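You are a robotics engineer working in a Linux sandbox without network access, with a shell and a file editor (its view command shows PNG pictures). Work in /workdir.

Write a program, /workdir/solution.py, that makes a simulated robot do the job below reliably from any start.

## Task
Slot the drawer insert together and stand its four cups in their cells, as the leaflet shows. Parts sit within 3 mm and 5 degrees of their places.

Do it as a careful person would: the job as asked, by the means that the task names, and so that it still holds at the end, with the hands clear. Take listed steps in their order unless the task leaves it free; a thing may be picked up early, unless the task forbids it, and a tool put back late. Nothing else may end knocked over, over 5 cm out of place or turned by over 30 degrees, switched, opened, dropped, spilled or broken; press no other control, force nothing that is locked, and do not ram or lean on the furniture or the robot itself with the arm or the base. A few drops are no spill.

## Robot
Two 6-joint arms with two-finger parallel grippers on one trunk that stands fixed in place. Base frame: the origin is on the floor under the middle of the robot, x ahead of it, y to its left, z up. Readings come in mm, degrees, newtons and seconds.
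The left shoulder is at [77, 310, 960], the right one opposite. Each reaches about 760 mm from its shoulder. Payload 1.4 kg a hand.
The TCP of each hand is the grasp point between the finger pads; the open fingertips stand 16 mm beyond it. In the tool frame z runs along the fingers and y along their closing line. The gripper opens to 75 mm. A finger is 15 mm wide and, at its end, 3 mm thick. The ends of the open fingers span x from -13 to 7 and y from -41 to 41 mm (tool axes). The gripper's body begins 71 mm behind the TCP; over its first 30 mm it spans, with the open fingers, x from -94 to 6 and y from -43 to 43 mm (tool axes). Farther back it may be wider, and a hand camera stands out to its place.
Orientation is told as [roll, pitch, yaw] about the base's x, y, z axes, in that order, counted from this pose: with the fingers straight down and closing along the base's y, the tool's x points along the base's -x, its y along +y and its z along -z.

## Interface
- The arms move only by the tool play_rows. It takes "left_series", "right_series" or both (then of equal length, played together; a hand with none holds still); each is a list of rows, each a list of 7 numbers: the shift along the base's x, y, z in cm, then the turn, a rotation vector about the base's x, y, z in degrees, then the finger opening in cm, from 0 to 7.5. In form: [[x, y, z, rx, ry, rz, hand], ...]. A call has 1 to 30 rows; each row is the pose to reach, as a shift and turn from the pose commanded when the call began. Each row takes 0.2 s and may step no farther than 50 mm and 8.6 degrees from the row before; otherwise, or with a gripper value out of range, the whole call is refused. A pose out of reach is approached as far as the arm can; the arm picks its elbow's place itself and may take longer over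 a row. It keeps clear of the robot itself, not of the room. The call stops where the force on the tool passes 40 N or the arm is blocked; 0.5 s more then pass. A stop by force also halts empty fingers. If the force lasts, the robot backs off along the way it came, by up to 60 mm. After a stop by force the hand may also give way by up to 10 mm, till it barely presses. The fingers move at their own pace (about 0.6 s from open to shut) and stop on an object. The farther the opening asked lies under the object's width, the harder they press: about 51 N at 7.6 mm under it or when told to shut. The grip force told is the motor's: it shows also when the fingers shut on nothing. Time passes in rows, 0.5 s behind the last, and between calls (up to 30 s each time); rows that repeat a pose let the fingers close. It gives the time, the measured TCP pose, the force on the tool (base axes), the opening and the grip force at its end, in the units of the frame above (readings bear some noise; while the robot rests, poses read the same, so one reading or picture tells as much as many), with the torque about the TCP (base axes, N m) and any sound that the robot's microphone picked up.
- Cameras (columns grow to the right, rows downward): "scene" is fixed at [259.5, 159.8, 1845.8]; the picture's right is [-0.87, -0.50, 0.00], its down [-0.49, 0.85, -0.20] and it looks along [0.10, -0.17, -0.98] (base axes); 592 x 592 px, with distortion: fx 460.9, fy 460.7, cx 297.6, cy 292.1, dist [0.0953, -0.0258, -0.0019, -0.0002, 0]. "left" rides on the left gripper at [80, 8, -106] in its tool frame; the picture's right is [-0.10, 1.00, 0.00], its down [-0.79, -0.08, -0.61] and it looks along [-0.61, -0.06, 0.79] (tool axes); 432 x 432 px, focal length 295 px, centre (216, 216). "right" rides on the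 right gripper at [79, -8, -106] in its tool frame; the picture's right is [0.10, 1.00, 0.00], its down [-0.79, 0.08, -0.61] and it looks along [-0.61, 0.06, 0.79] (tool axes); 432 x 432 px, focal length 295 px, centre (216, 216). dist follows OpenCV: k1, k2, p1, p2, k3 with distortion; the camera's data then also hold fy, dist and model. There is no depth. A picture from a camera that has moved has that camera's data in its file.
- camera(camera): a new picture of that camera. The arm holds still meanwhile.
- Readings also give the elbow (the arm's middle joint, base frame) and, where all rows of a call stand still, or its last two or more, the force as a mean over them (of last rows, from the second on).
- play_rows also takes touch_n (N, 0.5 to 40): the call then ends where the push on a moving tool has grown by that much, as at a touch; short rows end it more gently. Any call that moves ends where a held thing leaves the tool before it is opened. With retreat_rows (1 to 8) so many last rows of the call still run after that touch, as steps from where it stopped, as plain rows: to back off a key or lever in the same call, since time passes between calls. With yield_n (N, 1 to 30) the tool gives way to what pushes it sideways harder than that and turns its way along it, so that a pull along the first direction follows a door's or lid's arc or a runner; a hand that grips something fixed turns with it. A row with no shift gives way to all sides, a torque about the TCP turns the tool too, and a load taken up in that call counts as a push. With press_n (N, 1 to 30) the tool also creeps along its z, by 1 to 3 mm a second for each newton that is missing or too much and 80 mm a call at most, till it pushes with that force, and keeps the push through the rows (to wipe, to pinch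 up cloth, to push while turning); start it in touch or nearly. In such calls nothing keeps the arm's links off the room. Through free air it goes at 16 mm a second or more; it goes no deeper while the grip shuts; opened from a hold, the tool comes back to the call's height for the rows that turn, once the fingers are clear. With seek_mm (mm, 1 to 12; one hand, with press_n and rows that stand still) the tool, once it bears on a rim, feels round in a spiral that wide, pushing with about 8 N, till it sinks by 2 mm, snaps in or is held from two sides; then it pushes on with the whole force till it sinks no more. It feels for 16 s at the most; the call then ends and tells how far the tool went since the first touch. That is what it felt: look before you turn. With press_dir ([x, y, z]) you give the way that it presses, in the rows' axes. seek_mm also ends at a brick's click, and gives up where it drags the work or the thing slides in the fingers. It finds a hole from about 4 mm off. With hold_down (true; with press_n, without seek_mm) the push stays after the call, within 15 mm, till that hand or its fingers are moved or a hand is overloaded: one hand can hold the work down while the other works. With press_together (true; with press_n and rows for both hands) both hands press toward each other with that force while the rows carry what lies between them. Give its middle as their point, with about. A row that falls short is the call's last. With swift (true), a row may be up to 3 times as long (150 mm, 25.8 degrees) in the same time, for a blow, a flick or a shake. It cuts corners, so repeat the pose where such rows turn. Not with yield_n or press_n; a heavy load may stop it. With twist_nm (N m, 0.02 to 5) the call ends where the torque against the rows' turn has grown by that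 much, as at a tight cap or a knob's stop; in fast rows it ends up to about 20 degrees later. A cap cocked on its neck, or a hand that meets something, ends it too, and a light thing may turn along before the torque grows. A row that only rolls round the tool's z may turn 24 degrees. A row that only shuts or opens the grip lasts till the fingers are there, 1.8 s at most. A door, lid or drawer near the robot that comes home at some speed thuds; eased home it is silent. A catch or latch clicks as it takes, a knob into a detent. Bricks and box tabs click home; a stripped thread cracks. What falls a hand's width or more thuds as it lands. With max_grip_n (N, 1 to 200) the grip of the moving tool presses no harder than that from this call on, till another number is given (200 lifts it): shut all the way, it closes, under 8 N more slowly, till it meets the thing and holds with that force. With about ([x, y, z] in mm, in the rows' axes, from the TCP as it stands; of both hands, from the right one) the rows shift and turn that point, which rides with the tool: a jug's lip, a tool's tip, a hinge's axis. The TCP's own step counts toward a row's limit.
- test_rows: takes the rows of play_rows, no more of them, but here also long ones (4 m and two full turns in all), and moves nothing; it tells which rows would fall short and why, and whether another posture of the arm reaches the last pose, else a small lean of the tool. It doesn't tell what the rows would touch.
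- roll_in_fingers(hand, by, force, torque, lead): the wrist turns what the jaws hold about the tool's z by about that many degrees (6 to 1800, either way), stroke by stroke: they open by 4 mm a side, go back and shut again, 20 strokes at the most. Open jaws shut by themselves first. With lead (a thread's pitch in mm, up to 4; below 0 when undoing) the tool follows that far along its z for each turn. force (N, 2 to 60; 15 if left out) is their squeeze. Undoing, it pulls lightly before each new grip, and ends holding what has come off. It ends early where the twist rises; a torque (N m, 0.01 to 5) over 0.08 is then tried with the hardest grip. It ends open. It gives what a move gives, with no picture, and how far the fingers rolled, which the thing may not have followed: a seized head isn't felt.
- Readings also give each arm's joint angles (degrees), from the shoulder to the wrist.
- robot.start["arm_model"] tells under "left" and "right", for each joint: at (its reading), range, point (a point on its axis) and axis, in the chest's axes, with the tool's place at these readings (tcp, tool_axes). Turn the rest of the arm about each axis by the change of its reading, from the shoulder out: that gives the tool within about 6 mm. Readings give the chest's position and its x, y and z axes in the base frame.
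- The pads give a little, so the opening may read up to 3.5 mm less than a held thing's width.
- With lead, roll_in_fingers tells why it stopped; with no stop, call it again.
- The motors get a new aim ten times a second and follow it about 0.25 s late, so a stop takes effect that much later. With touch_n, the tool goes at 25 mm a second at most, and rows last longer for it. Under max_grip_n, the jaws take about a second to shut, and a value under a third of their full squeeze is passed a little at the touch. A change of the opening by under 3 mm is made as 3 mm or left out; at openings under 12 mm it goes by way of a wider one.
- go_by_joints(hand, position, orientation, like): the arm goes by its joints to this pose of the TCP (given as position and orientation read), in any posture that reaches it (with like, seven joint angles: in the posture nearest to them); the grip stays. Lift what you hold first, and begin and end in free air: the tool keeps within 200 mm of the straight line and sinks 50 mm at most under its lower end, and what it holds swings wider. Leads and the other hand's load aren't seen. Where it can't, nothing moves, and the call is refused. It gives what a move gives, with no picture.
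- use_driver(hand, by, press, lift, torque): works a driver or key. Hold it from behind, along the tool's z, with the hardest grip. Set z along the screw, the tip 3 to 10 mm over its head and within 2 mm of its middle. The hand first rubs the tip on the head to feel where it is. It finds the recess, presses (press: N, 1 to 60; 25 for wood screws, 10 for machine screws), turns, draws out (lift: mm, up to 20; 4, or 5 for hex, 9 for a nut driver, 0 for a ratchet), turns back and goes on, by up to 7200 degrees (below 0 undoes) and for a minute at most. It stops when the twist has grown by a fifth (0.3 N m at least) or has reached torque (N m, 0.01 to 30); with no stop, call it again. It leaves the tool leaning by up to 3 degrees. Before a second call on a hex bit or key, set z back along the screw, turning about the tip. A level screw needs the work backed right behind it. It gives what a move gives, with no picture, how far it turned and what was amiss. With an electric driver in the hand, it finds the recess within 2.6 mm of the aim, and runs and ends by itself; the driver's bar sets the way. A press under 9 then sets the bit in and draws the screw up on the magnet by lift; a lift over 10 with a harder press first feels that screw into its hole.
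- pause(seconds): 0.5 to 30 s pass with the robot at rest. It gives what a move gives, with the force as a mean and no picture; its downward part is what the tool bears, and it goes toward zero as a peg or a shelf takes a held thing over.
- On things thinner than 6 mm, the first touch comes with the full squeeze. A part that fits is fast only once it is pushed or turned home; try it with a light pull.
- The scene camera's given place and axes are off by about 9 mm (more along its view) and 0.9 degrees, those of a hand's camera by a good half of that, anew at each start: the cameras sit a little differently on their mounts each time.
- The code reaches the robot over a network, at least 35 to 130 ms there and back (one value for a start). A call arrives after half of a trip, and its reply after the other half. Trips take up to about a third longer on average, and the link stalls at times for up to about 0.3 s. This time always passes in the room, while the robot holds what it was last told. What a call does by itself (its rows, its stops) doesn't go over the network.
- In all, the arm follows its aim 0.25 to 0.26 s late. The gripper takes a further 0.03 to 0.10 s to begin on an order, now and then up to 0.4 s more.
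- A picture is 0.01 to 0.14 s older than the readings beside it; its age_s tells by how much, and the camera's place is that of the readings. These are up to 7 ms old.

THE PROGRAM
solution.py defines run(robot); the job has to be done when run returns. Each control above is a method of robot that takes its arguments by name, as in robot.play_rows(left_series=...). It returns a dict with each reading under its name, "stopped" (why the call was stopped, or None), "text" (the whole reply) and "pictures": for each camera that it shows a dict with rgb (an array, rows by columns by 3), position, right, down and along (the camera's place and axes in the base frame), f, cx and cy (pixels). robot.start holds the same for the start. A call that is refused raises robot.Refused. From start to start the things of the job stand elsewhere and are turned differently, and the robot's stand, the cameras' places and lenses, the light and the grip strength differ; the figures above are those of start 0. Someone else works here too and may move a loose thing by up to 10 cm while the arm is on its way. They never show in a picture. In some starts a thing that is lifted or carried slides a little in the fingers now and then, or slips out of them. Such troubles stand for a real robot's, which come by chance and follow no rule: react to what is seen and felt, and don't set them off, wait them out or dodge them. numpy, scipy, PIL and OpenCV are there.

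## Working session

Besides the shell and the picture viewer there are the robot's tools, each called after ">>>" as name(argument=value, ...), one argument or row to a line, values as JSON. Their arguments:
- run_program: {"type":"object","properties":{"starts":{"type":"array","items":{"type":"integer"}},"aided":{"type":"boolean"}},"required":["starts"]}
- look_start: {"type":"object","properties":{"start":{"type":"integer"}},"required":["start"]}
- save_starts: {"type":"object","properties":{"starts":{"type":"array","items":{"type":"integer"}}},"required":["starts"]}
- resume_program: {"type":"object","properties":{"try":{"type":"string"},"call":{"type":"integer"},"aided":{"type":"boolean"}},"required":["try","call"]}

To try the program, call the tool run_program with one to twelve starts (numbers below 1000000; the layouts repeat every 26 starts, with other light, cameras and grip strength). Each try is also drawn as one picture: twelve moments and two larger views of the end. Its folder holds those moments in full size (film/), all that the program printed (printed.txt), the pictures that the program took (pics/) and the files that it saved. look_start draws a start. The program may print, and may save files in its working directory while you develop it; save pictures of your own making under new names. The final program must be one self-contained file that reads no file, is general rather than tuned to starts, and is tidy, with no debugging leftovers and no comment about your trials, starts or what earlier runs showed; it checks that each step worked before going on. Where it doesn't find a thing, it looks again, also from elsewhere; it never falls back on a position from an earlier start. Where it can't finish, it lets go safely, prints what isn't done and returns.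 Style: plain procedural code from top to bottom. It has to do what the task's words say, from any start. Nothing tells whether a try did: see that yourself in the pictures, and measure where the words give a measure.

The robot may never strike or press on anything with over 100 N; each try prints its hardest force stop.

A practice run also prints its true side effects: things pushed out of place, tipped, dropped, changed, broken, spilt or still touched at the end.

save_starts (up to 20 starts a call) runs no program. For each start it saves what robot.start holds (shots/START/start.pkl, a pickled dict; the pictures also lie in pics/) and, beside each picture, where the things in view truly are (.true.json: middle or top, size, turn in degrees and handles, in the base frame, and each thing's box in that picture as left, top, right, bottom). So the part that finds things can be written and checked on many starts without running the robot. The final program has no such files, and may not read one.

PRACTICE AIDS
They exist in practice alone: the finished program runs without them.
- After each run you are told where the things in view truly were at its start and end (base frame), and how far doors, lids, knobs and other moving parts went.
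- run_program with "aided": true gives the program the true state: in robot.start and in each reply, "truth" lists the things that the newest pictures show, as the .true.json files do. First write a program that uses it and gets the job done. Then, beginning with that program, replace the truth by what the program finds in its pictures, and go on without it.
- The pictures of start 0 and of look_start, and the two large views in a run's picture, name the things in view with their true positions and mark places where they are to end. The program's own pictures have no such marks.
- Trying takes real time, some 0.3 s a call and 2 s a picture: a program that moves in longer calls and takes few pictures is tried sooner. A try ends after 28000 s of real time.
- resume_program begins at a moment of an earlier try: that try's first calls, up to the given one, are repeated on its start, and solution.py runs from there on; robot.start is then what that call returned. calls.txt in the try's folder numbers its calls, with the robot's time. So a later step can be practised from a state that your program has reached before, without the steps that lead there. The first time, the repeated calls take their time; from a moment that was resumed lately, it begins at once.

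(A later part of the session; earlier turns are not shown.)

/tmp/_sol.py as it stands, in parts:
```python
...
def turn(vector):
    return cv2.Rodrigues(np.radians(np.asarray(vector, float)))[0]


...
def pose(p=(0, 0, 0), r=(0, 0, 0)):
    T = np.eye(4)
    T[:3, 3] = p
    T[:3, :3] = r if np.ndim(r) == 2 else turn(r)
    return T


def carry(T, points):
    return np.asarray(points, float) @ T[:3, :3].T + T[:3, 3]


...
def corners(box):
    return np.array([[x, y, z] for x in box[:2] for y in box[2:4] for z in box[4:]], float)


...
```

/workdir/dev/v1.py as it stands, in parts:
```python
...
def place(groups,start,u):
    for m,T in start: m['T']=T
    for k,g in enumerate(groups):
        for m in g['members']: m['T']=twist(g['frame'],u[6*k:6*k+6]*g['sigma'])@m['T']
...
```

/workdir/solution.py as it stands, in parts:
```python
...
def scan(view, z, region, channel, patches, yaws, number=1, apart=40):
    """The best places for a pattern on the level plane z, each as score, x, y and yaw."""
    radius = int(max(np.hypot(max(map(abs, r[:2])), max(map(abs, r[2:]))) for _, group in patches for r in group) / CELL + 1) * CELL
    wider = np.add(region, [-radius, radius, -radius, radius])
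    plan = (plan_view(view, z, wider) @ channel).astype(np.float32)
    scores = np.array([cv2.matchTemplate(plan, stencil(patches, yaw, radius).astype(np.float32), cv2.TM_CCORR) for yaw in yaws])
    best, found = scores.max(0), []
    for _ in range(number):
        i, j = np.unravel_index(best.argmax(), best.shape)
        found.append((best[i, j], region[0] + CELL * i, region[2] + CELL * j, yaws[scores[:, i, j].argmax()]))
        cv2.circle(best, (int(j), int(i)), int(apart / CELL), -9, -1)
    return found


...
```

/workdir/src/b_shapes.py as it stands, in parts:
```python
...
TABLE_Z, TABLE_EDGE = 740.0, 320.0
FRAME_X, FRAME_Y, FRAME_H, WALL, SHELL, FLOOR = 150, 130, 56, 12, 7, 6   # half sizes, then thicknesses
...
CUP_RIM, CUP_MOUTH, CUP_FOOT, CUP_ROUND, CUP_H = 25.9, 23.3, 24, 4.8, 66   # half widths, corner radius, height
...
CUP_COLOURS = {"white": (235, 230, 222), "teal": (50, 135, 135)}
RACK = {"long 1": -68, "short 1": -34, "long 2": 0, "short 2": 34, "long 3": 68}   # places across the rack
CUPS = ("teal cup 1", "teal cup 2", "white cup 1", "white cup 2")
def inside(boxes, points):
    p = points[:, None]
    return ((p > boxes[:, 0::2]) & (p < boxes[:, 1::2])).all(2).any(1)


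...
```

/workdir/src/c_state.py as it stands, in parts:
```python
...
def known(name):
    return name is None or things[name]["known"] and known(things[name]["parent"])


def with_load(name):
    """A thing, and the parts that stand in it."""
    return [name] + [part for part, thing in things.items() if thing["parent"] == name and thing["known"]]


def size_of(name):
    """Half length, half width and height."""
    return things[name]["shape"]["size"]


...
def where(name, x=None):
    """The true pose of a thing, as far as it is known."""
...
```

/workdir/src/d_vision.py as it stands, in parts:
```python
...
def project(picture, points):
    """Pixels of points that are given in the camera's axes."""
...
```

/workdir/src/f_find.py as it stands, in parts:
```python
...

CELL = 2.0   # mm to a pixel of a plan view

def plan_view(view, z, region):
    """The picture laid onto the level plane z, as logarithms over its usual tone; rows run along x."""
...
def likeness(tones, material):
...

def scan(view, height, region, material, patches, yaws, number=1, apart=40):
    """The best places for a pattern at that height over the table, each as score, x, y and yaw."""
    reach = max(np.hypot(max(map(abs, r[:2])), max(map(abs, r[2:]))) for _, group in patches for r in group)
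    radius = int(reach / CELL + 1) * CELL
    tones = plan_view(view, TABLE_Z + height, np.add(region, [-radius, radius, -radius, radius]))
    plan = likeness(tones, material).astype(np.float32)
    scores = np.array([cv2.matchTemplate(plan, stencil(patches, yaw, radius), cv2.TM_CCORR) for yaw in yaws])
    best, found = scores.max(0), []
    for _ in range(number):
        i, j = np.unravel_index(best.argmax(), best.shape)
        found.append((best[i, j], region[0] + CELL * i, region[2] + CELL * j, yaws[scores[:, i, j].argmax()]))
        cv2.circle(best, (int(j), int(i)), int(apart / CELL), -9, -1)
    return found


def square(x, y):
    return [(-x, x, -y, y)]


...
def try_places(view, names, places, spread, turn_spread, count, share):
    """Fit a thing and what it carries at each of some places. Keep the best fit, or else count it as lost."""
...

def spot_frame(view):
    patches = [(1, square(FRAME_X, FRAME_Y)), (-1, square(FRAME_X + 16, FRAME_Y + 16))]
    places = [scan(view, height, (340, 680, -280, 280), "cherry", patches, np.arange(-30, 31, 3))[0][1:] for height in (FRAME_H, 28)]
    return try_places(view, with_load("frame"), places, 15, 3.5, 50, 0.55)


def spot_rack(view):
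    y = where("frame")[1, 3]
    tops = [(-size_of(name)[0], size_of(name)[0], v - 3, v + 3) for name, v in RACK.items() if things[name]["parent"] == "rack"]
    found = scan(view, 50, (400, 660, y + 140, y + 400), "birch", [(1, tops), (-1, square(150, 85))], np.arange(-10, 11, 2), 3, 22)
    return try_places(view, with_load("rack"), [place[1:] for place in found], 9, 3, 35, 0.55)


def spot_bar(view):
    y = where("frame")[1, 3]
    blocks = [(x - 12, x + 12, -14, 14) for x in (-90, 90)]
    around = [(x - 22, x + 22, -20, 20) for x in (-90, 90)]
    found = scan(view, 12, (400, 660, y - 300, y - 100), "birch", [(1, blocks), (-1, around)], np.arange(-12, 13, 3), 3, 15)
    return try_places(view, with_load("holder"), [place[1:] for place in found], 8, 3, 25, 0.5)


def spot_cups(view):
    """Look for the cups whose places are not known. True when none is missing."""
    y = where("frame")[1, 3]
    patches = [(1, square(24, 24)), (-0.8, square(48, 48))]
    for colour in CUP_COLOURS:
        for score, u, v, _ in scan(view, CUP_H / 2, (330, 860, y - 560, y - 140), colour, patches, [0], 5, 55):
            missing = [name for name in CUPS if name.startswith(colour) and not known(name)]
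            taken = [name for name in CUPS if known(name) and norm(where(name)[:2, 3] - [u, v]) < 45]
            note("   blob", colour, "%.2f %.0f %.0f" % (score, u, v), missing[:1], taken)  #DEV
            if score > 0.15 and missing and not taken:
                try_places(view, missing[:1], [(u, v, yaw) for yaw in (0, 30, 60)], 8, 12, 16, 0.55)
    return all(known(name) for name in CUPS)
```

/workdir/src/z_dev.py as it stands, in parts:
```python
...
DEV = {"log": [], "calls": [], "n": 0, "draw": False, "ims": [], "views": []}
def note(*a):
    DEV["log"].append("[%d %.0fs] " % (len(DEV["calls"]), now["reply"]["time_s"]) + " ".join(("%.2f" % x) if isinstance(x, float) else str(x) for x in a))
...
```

View /workdir/pics/m.png

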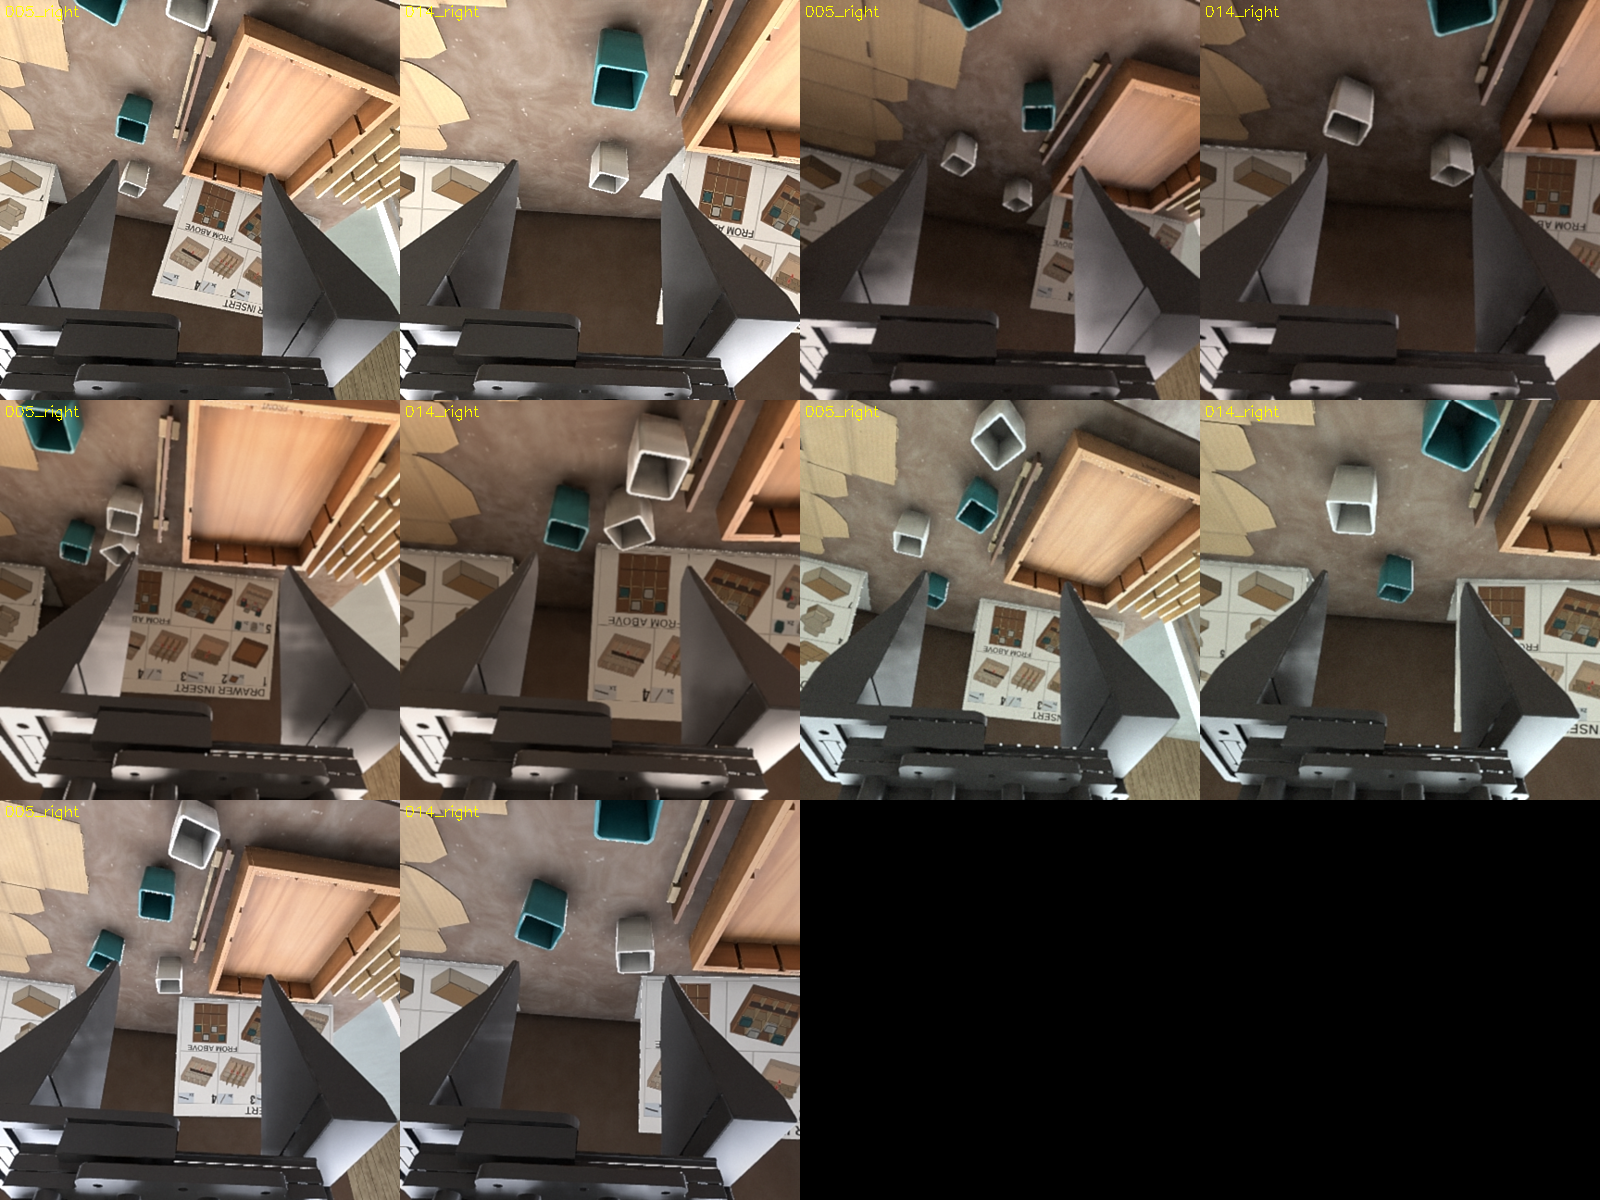

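```bash
cd /workdir && python3 - <<'E'
p='src/f_find.py'; s=open(p).read()
s=s.replace('''def scan(view, height, region, material, patches, yaws, number=1, apart=40):
    """The best places for a pattern at that height over the table, each as score, x, y and yaw."""''','''def scan(view, heights, region, material, patches, yaws, number=1, apart=40):
    """The best places for a pattern that shows at these heights over the table, each as score, x, y and yaw."""''')
s=s.replace('''    tones = plan_view(view, TABLE_Z + height, np.add(region, [-radius, radius, -radius, radius]))
    plan = likeness(tones, material).astype(np.float32)
''','''    wider = np.add(region, [-radius, radius, -radius, radius])
    plan = np.mean([likeness(plan_view(view, TABLE_Z + z, wider), material) for z in heights], 0).astype(np.float32)
''')
s=s.replace('''    places = [scan(view, height, (340, 680, -280, 280), "cherry", patches, np.arange(-30, 31, 3))[0][1:] for height in (FRAME_H, 28)]
    return try_places(view, with_load("frame"), places, 15, 3.5, 50, 0.55)''','''    found = scan(view, (0, FRAME_H), (340, 680, -280, 280), "cherry", patches, np.arange(-30, 31, 3), 2, 30)
    return try_places(view, with_load("frame"), [place[1:] for place in found], 15, 3.5, 50, 0.55)''')
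s=s.replace("scan(view, 50, (400","scan(view, [50], (400").replace("scan(view, 12, (400","scan(view, [12], (400")
s=s.replace('''    patches = [(1, square(24, 24)), (-0.8, square(48, 48))]
    for colour in CUP_COLOURS:
        for score, u, v, _ in scan(view, CUP_H / 2, (330, 860, y - 560, y - 140), colour, patches, [0], 5, 55):''','''    patches = [(1, square(22, 22)), (-0.8, square(46, 46))]
    for colour in ("teal", "white"):
        for score, u, v, _ in scan(view, (2, 33, 64), (330, 860, y - 520, y - 140), colour, patches, [0], 5, 55):''')
s=s.replace("for yaw in (0, 30, 60)], 8, 12, 16, 0.55)","for yaw in range(0, 90, 15)], 7, 7, 16, 0.55)")
open(p,'w').write(s)
E
cd dev && python3 t6.py 9_37 9_46 9_54 9_60 9_77 9_90; for k in 37 46 54 60 77 90; do python3 - <<E
import re
L=open('/tmp/log_9_$k.txt').read().split('\n'); o=[]
for i,l in enumerate(L):
    if 'blob' in l and i+1<len(L) and 'try' in L[i+1] and 'cup' in L[i+1]:
        b=max([(float(x.split('share')[1].split()[0]),x.split(' n ')[1].split()[0]) for x in L[i+1:i+7] if 'share' in x] or [0]); o.append(' '.join(l.split()[3:7])+' '+str(b))
print($k,' | '.join(o))
E
done
```

```text
9_37 yaw 87.0 True [ 7. 10.] -12.6 rack True [-12.  -1.] True -15.7 cups False scene True True -0.7 True -4.7 bar True [ 3. -1.] False True -5.6 False 14s
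   teal cup 1 [10.  9.] 1   white cup 1 [14. 12.] -3
9_46 yaw -86.0 True [ -0. -16.] 17.6 rack True [11.  0.] True 6.4 cups False scene True True 5.7 True 2.1 bar True [-3.  0.] False True 1.5 False 11s
   teal cup 1 [ 9. -8.] -2   white cup 1 [ 6. -9.] -8   white cup 2 [ 10. -13.] -1
9_54 yaw -84.0 True [7. 8.] 14.9 rack True [-6.  0.] True 15.3 cups False scene True True 1.9 True 1.5 bar True [ 1. -0.] False True 2.1 True 13s
   teal cup 1 [8. 3.] -1   teal cup 2 [8. 6.] 1   white cup 1 [-2.  2.] 0   white cup 2 [0. 1.] 0
9_60 yaw -89.0 True [6. 9.] 16.4 rack True [-7.  0.] True 15.5 cups True scene True True 1.6 True 3.2 bar True [2. 1.] True True 3.2 True 9s
   teal cup 1 [6. 9.] 3   teal cup 2 [ 8. 10.] 2   white cup 1 [ 8. 11.] 1   white cup 2 [5. 7.] 1
9_77 yaw 94.0 True [0. 4.] -12.1 rack True [-2. -1.] True -13.9 cups False scene True True -3.1 True -4.7 bar True [ 1. -0.] False True -5.7 False 15s
   teal cup 1 [3. 3.] 0   teal cup 2 [5. 4.] -1   white cup 1 [2. 4.] 4
9_90 yaw -93.0 True [11. 13.] 15.2 rack True [-11.   0.] True 15.7 cups True scene True True 0.4 True 2.0 bar True [3. 0.] True True 0.6 True 9s
   teal cup 1 [16.  2.] 1   teal cup 2 [17.  7.] 1   white cup 1 [19.  6.] -1   white cup 2 [16.  4.] 2
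37 teal 0.55 594 -291 (0.8, '45') | teal 0.34 430 -345 (0.3, '14') | teal 0.31 650 -295 (0.28, '11') | white 0.34 858 -483 (0.27, '16') | white 0.20 784 -465 (0.21, '13') | white 0.17 788 -265 (0.55, '24') | white 0.16 406 -231 (0.35, '17') | teal 0.16 652 -283 (0.16, '5') | white 0.17 796 -271 (0.58, '35') | white 0.15 852 -277 (0.37, '11') | teal 0.27 648 -287 (0.34, '16') | white 0.23 768 -491 (0.23, '11') | white 0.20 852 -185 (0.22, '9') | white 0.18 858 -531 (0.28, '8') | white 0.16 842 -287 (0.24, '11')
46 teal 0.47 512 -135 (0.67, '37') | teal 0.44 400 -271 (0.76, '12') | teal 0.27 564 -119 (0.28, '12') | white 0.44 680 -235 (0.64, '38') | white 0.33 778 -67 (0.53, '32') | white 0.31 626 -239 (0.32, '19') | white 0.27 726 -87 (0.25, '14') | teal 0.16 570 -154 (0.14, '5') | white 0.49 790 -76 (0.64, '38')
54 teal 0.45 466 -402 (0.78, '38') | teal 0.35 684 -410 (0.64, '39') | white 0.29 626 -310 (0.35, '16') | white 0.20 674 -336 (0.47, '17') | white 0.40 690 -318 (0.49, '16') | white 0.34 624 -312 (0.42, '16') | white 0.28 858 -354 (0.38, '9') | white 0.27 804 -344 (0.27, '9') | white 0.21 744 -324 (0.32, '13') | white 0.65 840 -350 (0.22, '13') | white 0.62 786 -352 (0.27, '15') | white 0.38 732 -354 (0.21, '13') | white 0.30 638 -324 (0.62, '37') | white 0.28 576 -330 (0.73, '44')
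60 teal 0.54 512 -215 (0.7, '42') | teal 0.35 788 -245 (0.79, '19') | white 0.46 858 -431 (0.24, '8') | white 0.32 634 -307 (0.64, '38') | white 0.27 804 -423 (0.11, '6') | white 0.21 384 -231 (0.85, '47')
77 teal 0.54 500 -248 (0.81, '44') | teal 0.35 652 -336 (0.69, '23') | white 0.67 848 -138 (0.27, '10') | white 0.42 794 -148 (0.22, '13') | white 0.22 756 -446 (0.24, '11') | white 0.20 844 -472 (0.34, '5') | white 0.20 740 -158 (0.28, '17') | white 0.68 858 -140 (0.28, '10') | white 0.42 804 -142 (0.18, '10') | white 0.21 430 -212 (0.25, '14') | white 0.20 704 -194 (0.6, '36') | white 0.17 738 -440 (0.23, '4') | white 0.60 848 -148 (0.3, '11') | white 0.42 794 -160 (0.23, '5') | white 0.27 742 -176 (0.22, '11') | white 0.22 754 -448 (0.2, '9') | white 0.19 846 -488 (0.24, '7')
90 teal 0.49 456 -344 (0.87, '39') | teal 0.22 704 -300 (0.8, '23') | white 0.39 744 -404 (0.79, '47') | white 0.30 858 -534 (0.32, '15') | white 0.29 690 -390 (0.31, '19') | white 0.25 554 -336 (0.74, '45')
```

```bash
cd /workdir && python3 - <<'E'
p='src/f_find.py'; s=open(p).read()
a=s.index("CELL = 2.0"); b=s.index("def square")
s=s[:a]+'''BRIGHTNESS, REDNESS, TEALNESS = (0.3, 0.5, 0.2), (1, -0.6, -0.2), (-1, 0.5, 0.5)


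def tones_at(view, points):
    """Logarithms of the picture's colours at a grid of points; hidden ones get the usual tone."""
    points = carry(inv(where(view["camera"])), points)
    pixels = project(view["picture"], points).astype(np.float32)
    hidden = cv2.remap(view["mask"].astype(np.uint8), pixels, None, cv2.INTER_NEAREST, borderValue=1) > 0
    tones = np.log(cv2.remap(view["rgb"], pixels, None, cv2.INTER_LINEAR) + 15)
    hidden |= points[..., 2] < 20
    if not hidden.all():
        tones[hidden] = np.median(tones[~hidden], 0)
    return tones


def stencil(inner, outer, yaw, radius, cell):
    """A filter that takes the mean over some rectangles, less the mean over the rest of some larger ones."""
    grid = np.arange(-radius, radius + 0.01, cell / 2)
    points = np.stack(np.meshgrid(grid, grid, [0.0], indexing="ij"), -1).reshape(-1, 3) @ turn([0, 0, yaw])
    core, rest = (inside(np.array([[*r, -1, 1] for r in group], float), points) for group in (inner, outer))
    rest &= ~core
    weights = (core / core.sum() - rest / rest.sum()).reshape(len(grid), -1)
    return 4 * cv2.GaussianBlur(weights, (3, 3), 0)[::2, ::2].astype(np.float32)


def scan(view, heights, region, channel, patterns, yaws, number, apart):
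    """The best places for patterns that all show at these heights over the table: score, x, y and yaw."""
    reach = max(np.hypot(max(map(abs, r[:2])), max(map(abs, r[2:]))) for _, outer in patterns for r in outer)
    cell = 1 if reach < 100 else 2
    radius = int(reach / cell + 1) * cell
    xs, ys = (np.arange(low - radius, high + radius, cell) for low, high in (region[:2], region[2:]))
    planes = [np.stack(np.meshgrid(xs, ys, [TABLE_Z + z], indexing="ij"), -1)[:, :, 0] for z in heights]
    plan = np.mean([tones_at(view, plane) @ channel for plane in planes], 0).astype(np.float32)
    scores = np.array([np.min([cv2.matchTemplate(plan, stencil(*pattern, yaw, radius, cell), cv2.TM_CCORR)
                               for pattern in patterns], 0) for yaw in yaws])
    best, found = scores.max(0), []
    for _ in range(number):
        i, j = np.unravel_index(best.argmax(), best.shape)
        found.append((best[i, j], region[0] + cell * i, region[2] + cell * j, yaws[scores[:, i, j].argmax()]))
        cv2.circle(best, (int(j), int(i)), int(apart / cell), -9, -1)
    return found


'''+s[b:]
a=s.index("def spot_frame")
s=s[:a]+'''def spot_frame(view):
    pattern = square(FRAME_X, FRAME_Y), square(FRAME_X + 16, FRAME_Y + 16)
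    found = scan(view, (0, FRAME_H), (340, 680, -280, 280), REDNESS, [pattern], np.arange(-30, 31, 3), 2, 30)
    return try_places(view, with_load("frame"), [place[1:] for place in found], 15, 3.5, 50, 0.55)


def spot_rack(view):
    y = where("frame")[1, 3]
    tops = [(-size_of(name)[0], size_of(name)[0], RACK[name] - 3, RACK[name] + 3) for name in with_load("rack")[1:]]
    found = scan(view, [50], (400, 660, y + 140, y + 400), BRIGHTNESS, [(tops, square(150, 85))], np.arange(-10, 11, 2), 3, 22)
    return try_places(view, with_load("rack"), [place[1:] for place in found], 9, 3, 35, 0.55)


def spot_bar(view):
    y = where("frame")[1, 3]
    blocks = [(x - 12, x + 12, -14, 14) for x in (-90, 90)], [(x - 22, x + 22, -20, 20) for x in (-90, 90)]
    found = scan(view, [12], (400, 660, y - 300, y - 100), BRIGHTNESS, [blocks], np.arange(-12, 13, 3), 3, 15)
    return try_places(view, with_load("holder"), [place[1:] for place in found], 8, 3, 25, 0.5)


def spot_cups(view):
    """Look for the cups whose places are not known, by the four bright sides of a rim. True when none is missing."""
    y = where("frame")[1, 3]
    rims = [[(a, b, -18, 18)] for a, b in ((22.8, 26.4), (-26.4, -22.8), (17, 29), (-29, -17))]
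    sides = list(zip(rims[:2], rims[2:]))
    sides += [tuple([r[0][2:] + r[0][:2]] for r in side) for side in sides]
    for score, u, v, yaw in scan(view, [CUP_H], (330, 860, y - 520, y - 140), BRIGHTNESS, sides, np.arange(0, 90, 6), 8, 45):
        mouth = carry(pose([u, v, TABLE_Z], [0, 0, yaw]), corners([-12, 12, -12, 12, CUP_H - 8, CUP_H]))
        colour = "teal" if np.median(tones_at(view, mouth[None]) @ TEALNESS) > 0.2 else "white"
        missing = [name for name in CUPS if name.startswith(colour) and not known(name)]
        taken = [name for name in CUPS if known(name) and norm(where(name)[:2, 3] - [u, v]) < 45]
        note("   blob", colour, "%.2f %.0f %.0f %.2f" % (score, u, v, np.median(tones_at(view, mouth[None]) @ TEALNESS)), missing[:1], taken)  #DEV
        if score > 0.03 and missing and not taken:
            try_places(view, missing[:1], [(u, v, yaw)], 6, 5, 16, 0.55)
    return all(known(name) for name in CUPS)


'''
open(p,'w').write(s)
E
cd dev && python3 t6.py 9_37 9_46 9_54 9_60 9_77 9_90; for k in 37 46 54 60 77 90; do python3 - <<E
import re
L=open('/tmp/log_9_$k.txt').read().split('\n'); o=[]
for i,l in enumerate(L):
    if 'blob' in l and float(l.split()[4])>.02:
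        x=L[i+1] if i+1<len(L) else ''; o.append(' '.join(l.split()[3:8])+(' T' if l[-2]!='[' else '')+(' >'+x.split('share')[1].split()[0] if 'share' in x and 'cup' in x else ''))
print($k,' | '.join(o))
E
done
```

```text
9_37 yaw 87.0 True [ 7. 10.] -12.6 rack True [-12.  -1.] True -15.7 cups False scene True True -0.7 True -4.7 bar True [ 3. -1.] False True -5.6 False 8s
   teal cup 1 [8. 9.] 0   white cup 1 [ 4. 13.] -1
9_46 yaw -86.0 True [  0. -16.] 17.6 rack True [11.  0.] True 6.3 cups False scene True True 5.1 True 2.1 bar True [-4.  0.] False True 1.4 False 7s
   teal cup 1 [  3. -12.] -2   white cup 1 [ -1. -16.] -3   white cup 2 [  4. -19.] -2
9_54 yaw -84.0 True [8. 8.] 14.9 rack True [-6.  0.] True 15.3 cups False scene True True 1.8 True 1.5 bar True [ 1. -0.] True True 1.8 True 7s
   teal cup 1 [9. 7.] 0   teal cup 2 [9. 9.] 1   white cup 1 [9. 9.] 0   white cup 2 [9. 8.] 7
9_60 yaw -89.0 True [6. 9.] 16.4 rack True [-7.  0.] True 15.4 cups False scene True True 1.6 True 3.2 bar True [1. 0.] True True 3.1 True 7s
   teal cup 1 [4. 7.] 3   teal cup 2 [4. 7.] -18   white cup 1 [4. 7.] 0   white cup 2 [6. 9.] 2
9_77 yaw 94.0 True [0. 4.] -12.1 rack True [-2. -1.] True -13.9 cups False scene True True -3.1 True -4.8 bar True [ 1. -0.] False True -5.7 True 7s
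   teal cup 1 [1. 3.] 0   teal cup 2 [ 0. -0.] 3   white cup 1 [0. 2.] 0   white cup 2 [-2.  3.] 3
9_90 yaw -93.0 True [11. 13.] 15.2 rack True [-11.   0.] True 15.7 cups False scene True True 0.5 True 1.9 bar True [ 2. -0.] True True 0.7 True 7s
   teal cup 1 [8. 8.] 0   teal cup 2 [ 9. 11.] 0   white cup 1 [ 8. 10.] 2   white cup 2 [ 9. 10.] -1
37 teal 0.60 592 -289 0.69 >0.76 | white 0.18 773 -272 -0.06 >0.61 | white 0.10 389 -236 -0.07 >0.23 | teal 0.09 540 -285 0.44 >0.36 | white 0.08 399 -192 -0.20 >0.20 | white 0.08 522 -190 -0.21 >0.22 | white 0.07 444 -195 -0.22 >0.21 | white 0.04 669 -267 -0.18 >0.13 | white 0.29 772 -278 -0.06 T | teal 0.13 529 -276 0.40 >0.31 | white 0.09 447 -187 -0.18 >0.21 | teal 0.09 586 -292 0.88 T | white 0.08 532 -192 -0.19 >0.15 | white 0.04 661 -258 -0.18 >0.10 | white 0.03 555 -231 -0.18 | white 0.03 585 -192 -0.26 | teal 0.56 589 -292 0.72 T | white 0.29 772 -279 -0.06 T | teal 0.11 540 -295 0.34 >0.36 | white 0.08 587 -208 -0.38 >0.11 | white 0.05 511 -195 -0.46 >0.16 | white 0.05 782 -227 -0.17 >0.11 | white 0.04 673 -286 -0.18 >0.15 | white 0.03 741 -560 -0.18 >0.10
46 teal 0.47 509 -140 0.66 >0.68 | white 0.19 668 -249 -0.10 >0.62 | white 0.17 763 -90 -0.11 >0.49 | teal 0.14 463 -157 0.30 >0.25 | white 0.09 527 -60 -0.46 >0.20 | teal 0.08 385 -266 0.71 >0.32 | white 0.08 481 -60 -0.49 >0.19 | white 0.08 602 -61 -0.34 >0.23 | teal 0.42 511 -140 0.53 T | white 0.14 764 -91 -0.12 >0.65 | white 0.09 557 -47 -0.19 | white 0.06 454 -134 -0.13 | white 0.06 507 -47 -0.19 | white 0.06 652 -54 -0.26 | white 0.05 461 -54 -0.24 | white 0.05 604 -49 -0.21 | white 0.29 669 -248 -0.13 T | white 0.18 763 -90 -0.12 T | white 0.10 589 -61 -0.24 | teal 0.10 520 -138 0.58 T | white 0.09 544 -59 -0.45 | white 0.07 693 -55 -0.30 | white 0.05 597 -216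 -0.22 | white 0.04 659 -117 -0.24
54 teal 0.37 453 -399 0.73 >0.79 | teal 0.30 682 -407 0.38 >0.65 | white 0.29 581 -311 -0.17 >0.59 | white 0.08 539 -231 -0.25 >0.25 | white 0.06 595 -366 -0.24 >0.17 | white 0.06 503 -280 -0.28 >0.16 | white 0.05 723 -251 -0.47 >0.16 | white 0.05 782 -254 -0.53 >0.27 | teal 0.26 450 -399 0.66 T | white 0.09 823 -303 -0.42 >0.47 | white 0.09 575 -317 -0.17 T | white 0.07 669 -325 -0.17 >0.61 | white 0.07 509 -289 -0.27 | white 0.07 548 -237 -0.24 | white 0.06 592 -384 -0.19 | white 0.06 720 -304 -0.51 | white 0.44 578 -318 -0.17 T | teal 0.43 679 -415 0.42 T | white 0.37 665 -330 -0.17 T | white 0.08 525 -316 -0.24 | white 0.07 722 -274 -0.51 | white 0.07 573 -243 -0.43 | white 0.06 520 -244 -0.53 | white 0.06 602 -403 0.02
60 teal 0.55 511 -217 0.78 >0.67 | white 0.40 392 -221 -0.01 >0.85 | white 0.19 618 -315 -0.02 >0.63 | white 0.08 549 -149 -0.15 | white 0.07 434 -150 -0.16 | teal 0.07 460 -217 0.43 >0.24 | white 0.07 380 -145 -0.20 | white 0.05 503 -151 -0.15 | teal 0.58 511 -215 0.65 T | white 0.13 617 -316 0.00 T | teal 0.12 786 -251 0.57 >0.59 | white 0.08 463 -192 0.09 | white 0.06 527 -144 -0.11 | white 0.06 417 -134 -0.16 | teal 0.05 689 -240 0.54 | white 0.05 467 -136 -0.14 | teal 0.64 513 -216 0.77 T | teal 0.28 789 -252 0.60 T | white 0.23 620 -315 -0.01 T | white 0.07 589 -138 -0.38 | white 0.06 495 -139 -0.38 | white 0.05 544 -139 -0.37 | teal 0.05 706 -258 0.54 | white 0.04 541 -299 -0.13
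77 teal 0.66 498 -246 0.80 >0.81 | white 0.37 397 -211 -0.02 >0.82 | white 0.28 690 -201 -0.01 >0.59 | teal 0.12 452 -247 0.46 >0.29 | teal 0.08 592 -315 0.52 >0.35 | white 0.07 466 -151 -0.18 | white 0.06 544 -137 -0.18 | teal 0.05 637 -348 0.62 >0.21 | teal 0.37 500 -247 0.86 T | white 0.26 692 -201 -0.01 T | white 0.09 541 -139 -0.14 | white 0.07 398 -138 -0.34 | white 0.07 445 -226 -0.10 | white 0.06 571 -292 0.08 | white 0.06 471 -140 -0.15 | white 0.05 588 -181 -0.12 | teal 0.54 648 -335 0.76 >0.64 | white 0.29 687 -205 -0.02 T | teal 0.22 504 -251 0.83 T | teal 0.09 593 -327 0.50 | white 0.05 537 -146 -0.43 | white 0.05 584 -146 -0.39 | white 0.05 596 -198 -0.14 | white 0.04 721 -510 -0.15
90 teal 0.53 436 -338 0.82 >0.87 | white 0.44 536 -311 -0.04 >0.74 | white 0.27 720 -403 -0.02 >0.78 | white 0.10 635 -236 -0.14 | white 0.08 545 -231 -0.08 | white 0.08 833 -236 -0.25 | white 0.07 470 -281 -0.14 | white 0.07 399 -231 -0.18 | teal 0.38 435 -337 0.84 T | white 0.31 534 -312 -0.03 T | teal 0.29 704 -292 0.40 >0.74 | white 0.08 560 -236 -0.08 | white 0.08 474 -282 -0.16 | white 0.07 632 -242 -0.13 | white 0.07 696 -238 -0.15 | white 0.06 516 -226 -0.11 | white 0.55 536 -311 -0.04 T | teal 0.47 705 -293 0.56 T | white 0.33 721 -408 -0.04 T | white 0.08 563 -237 -0.45 | white 0.08 614 -290 -0.16 | white 0.07 628 -241 -0.29 | white 0.06 696 -355 -0.18 | white 0.06 509 -239 -0.42
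```

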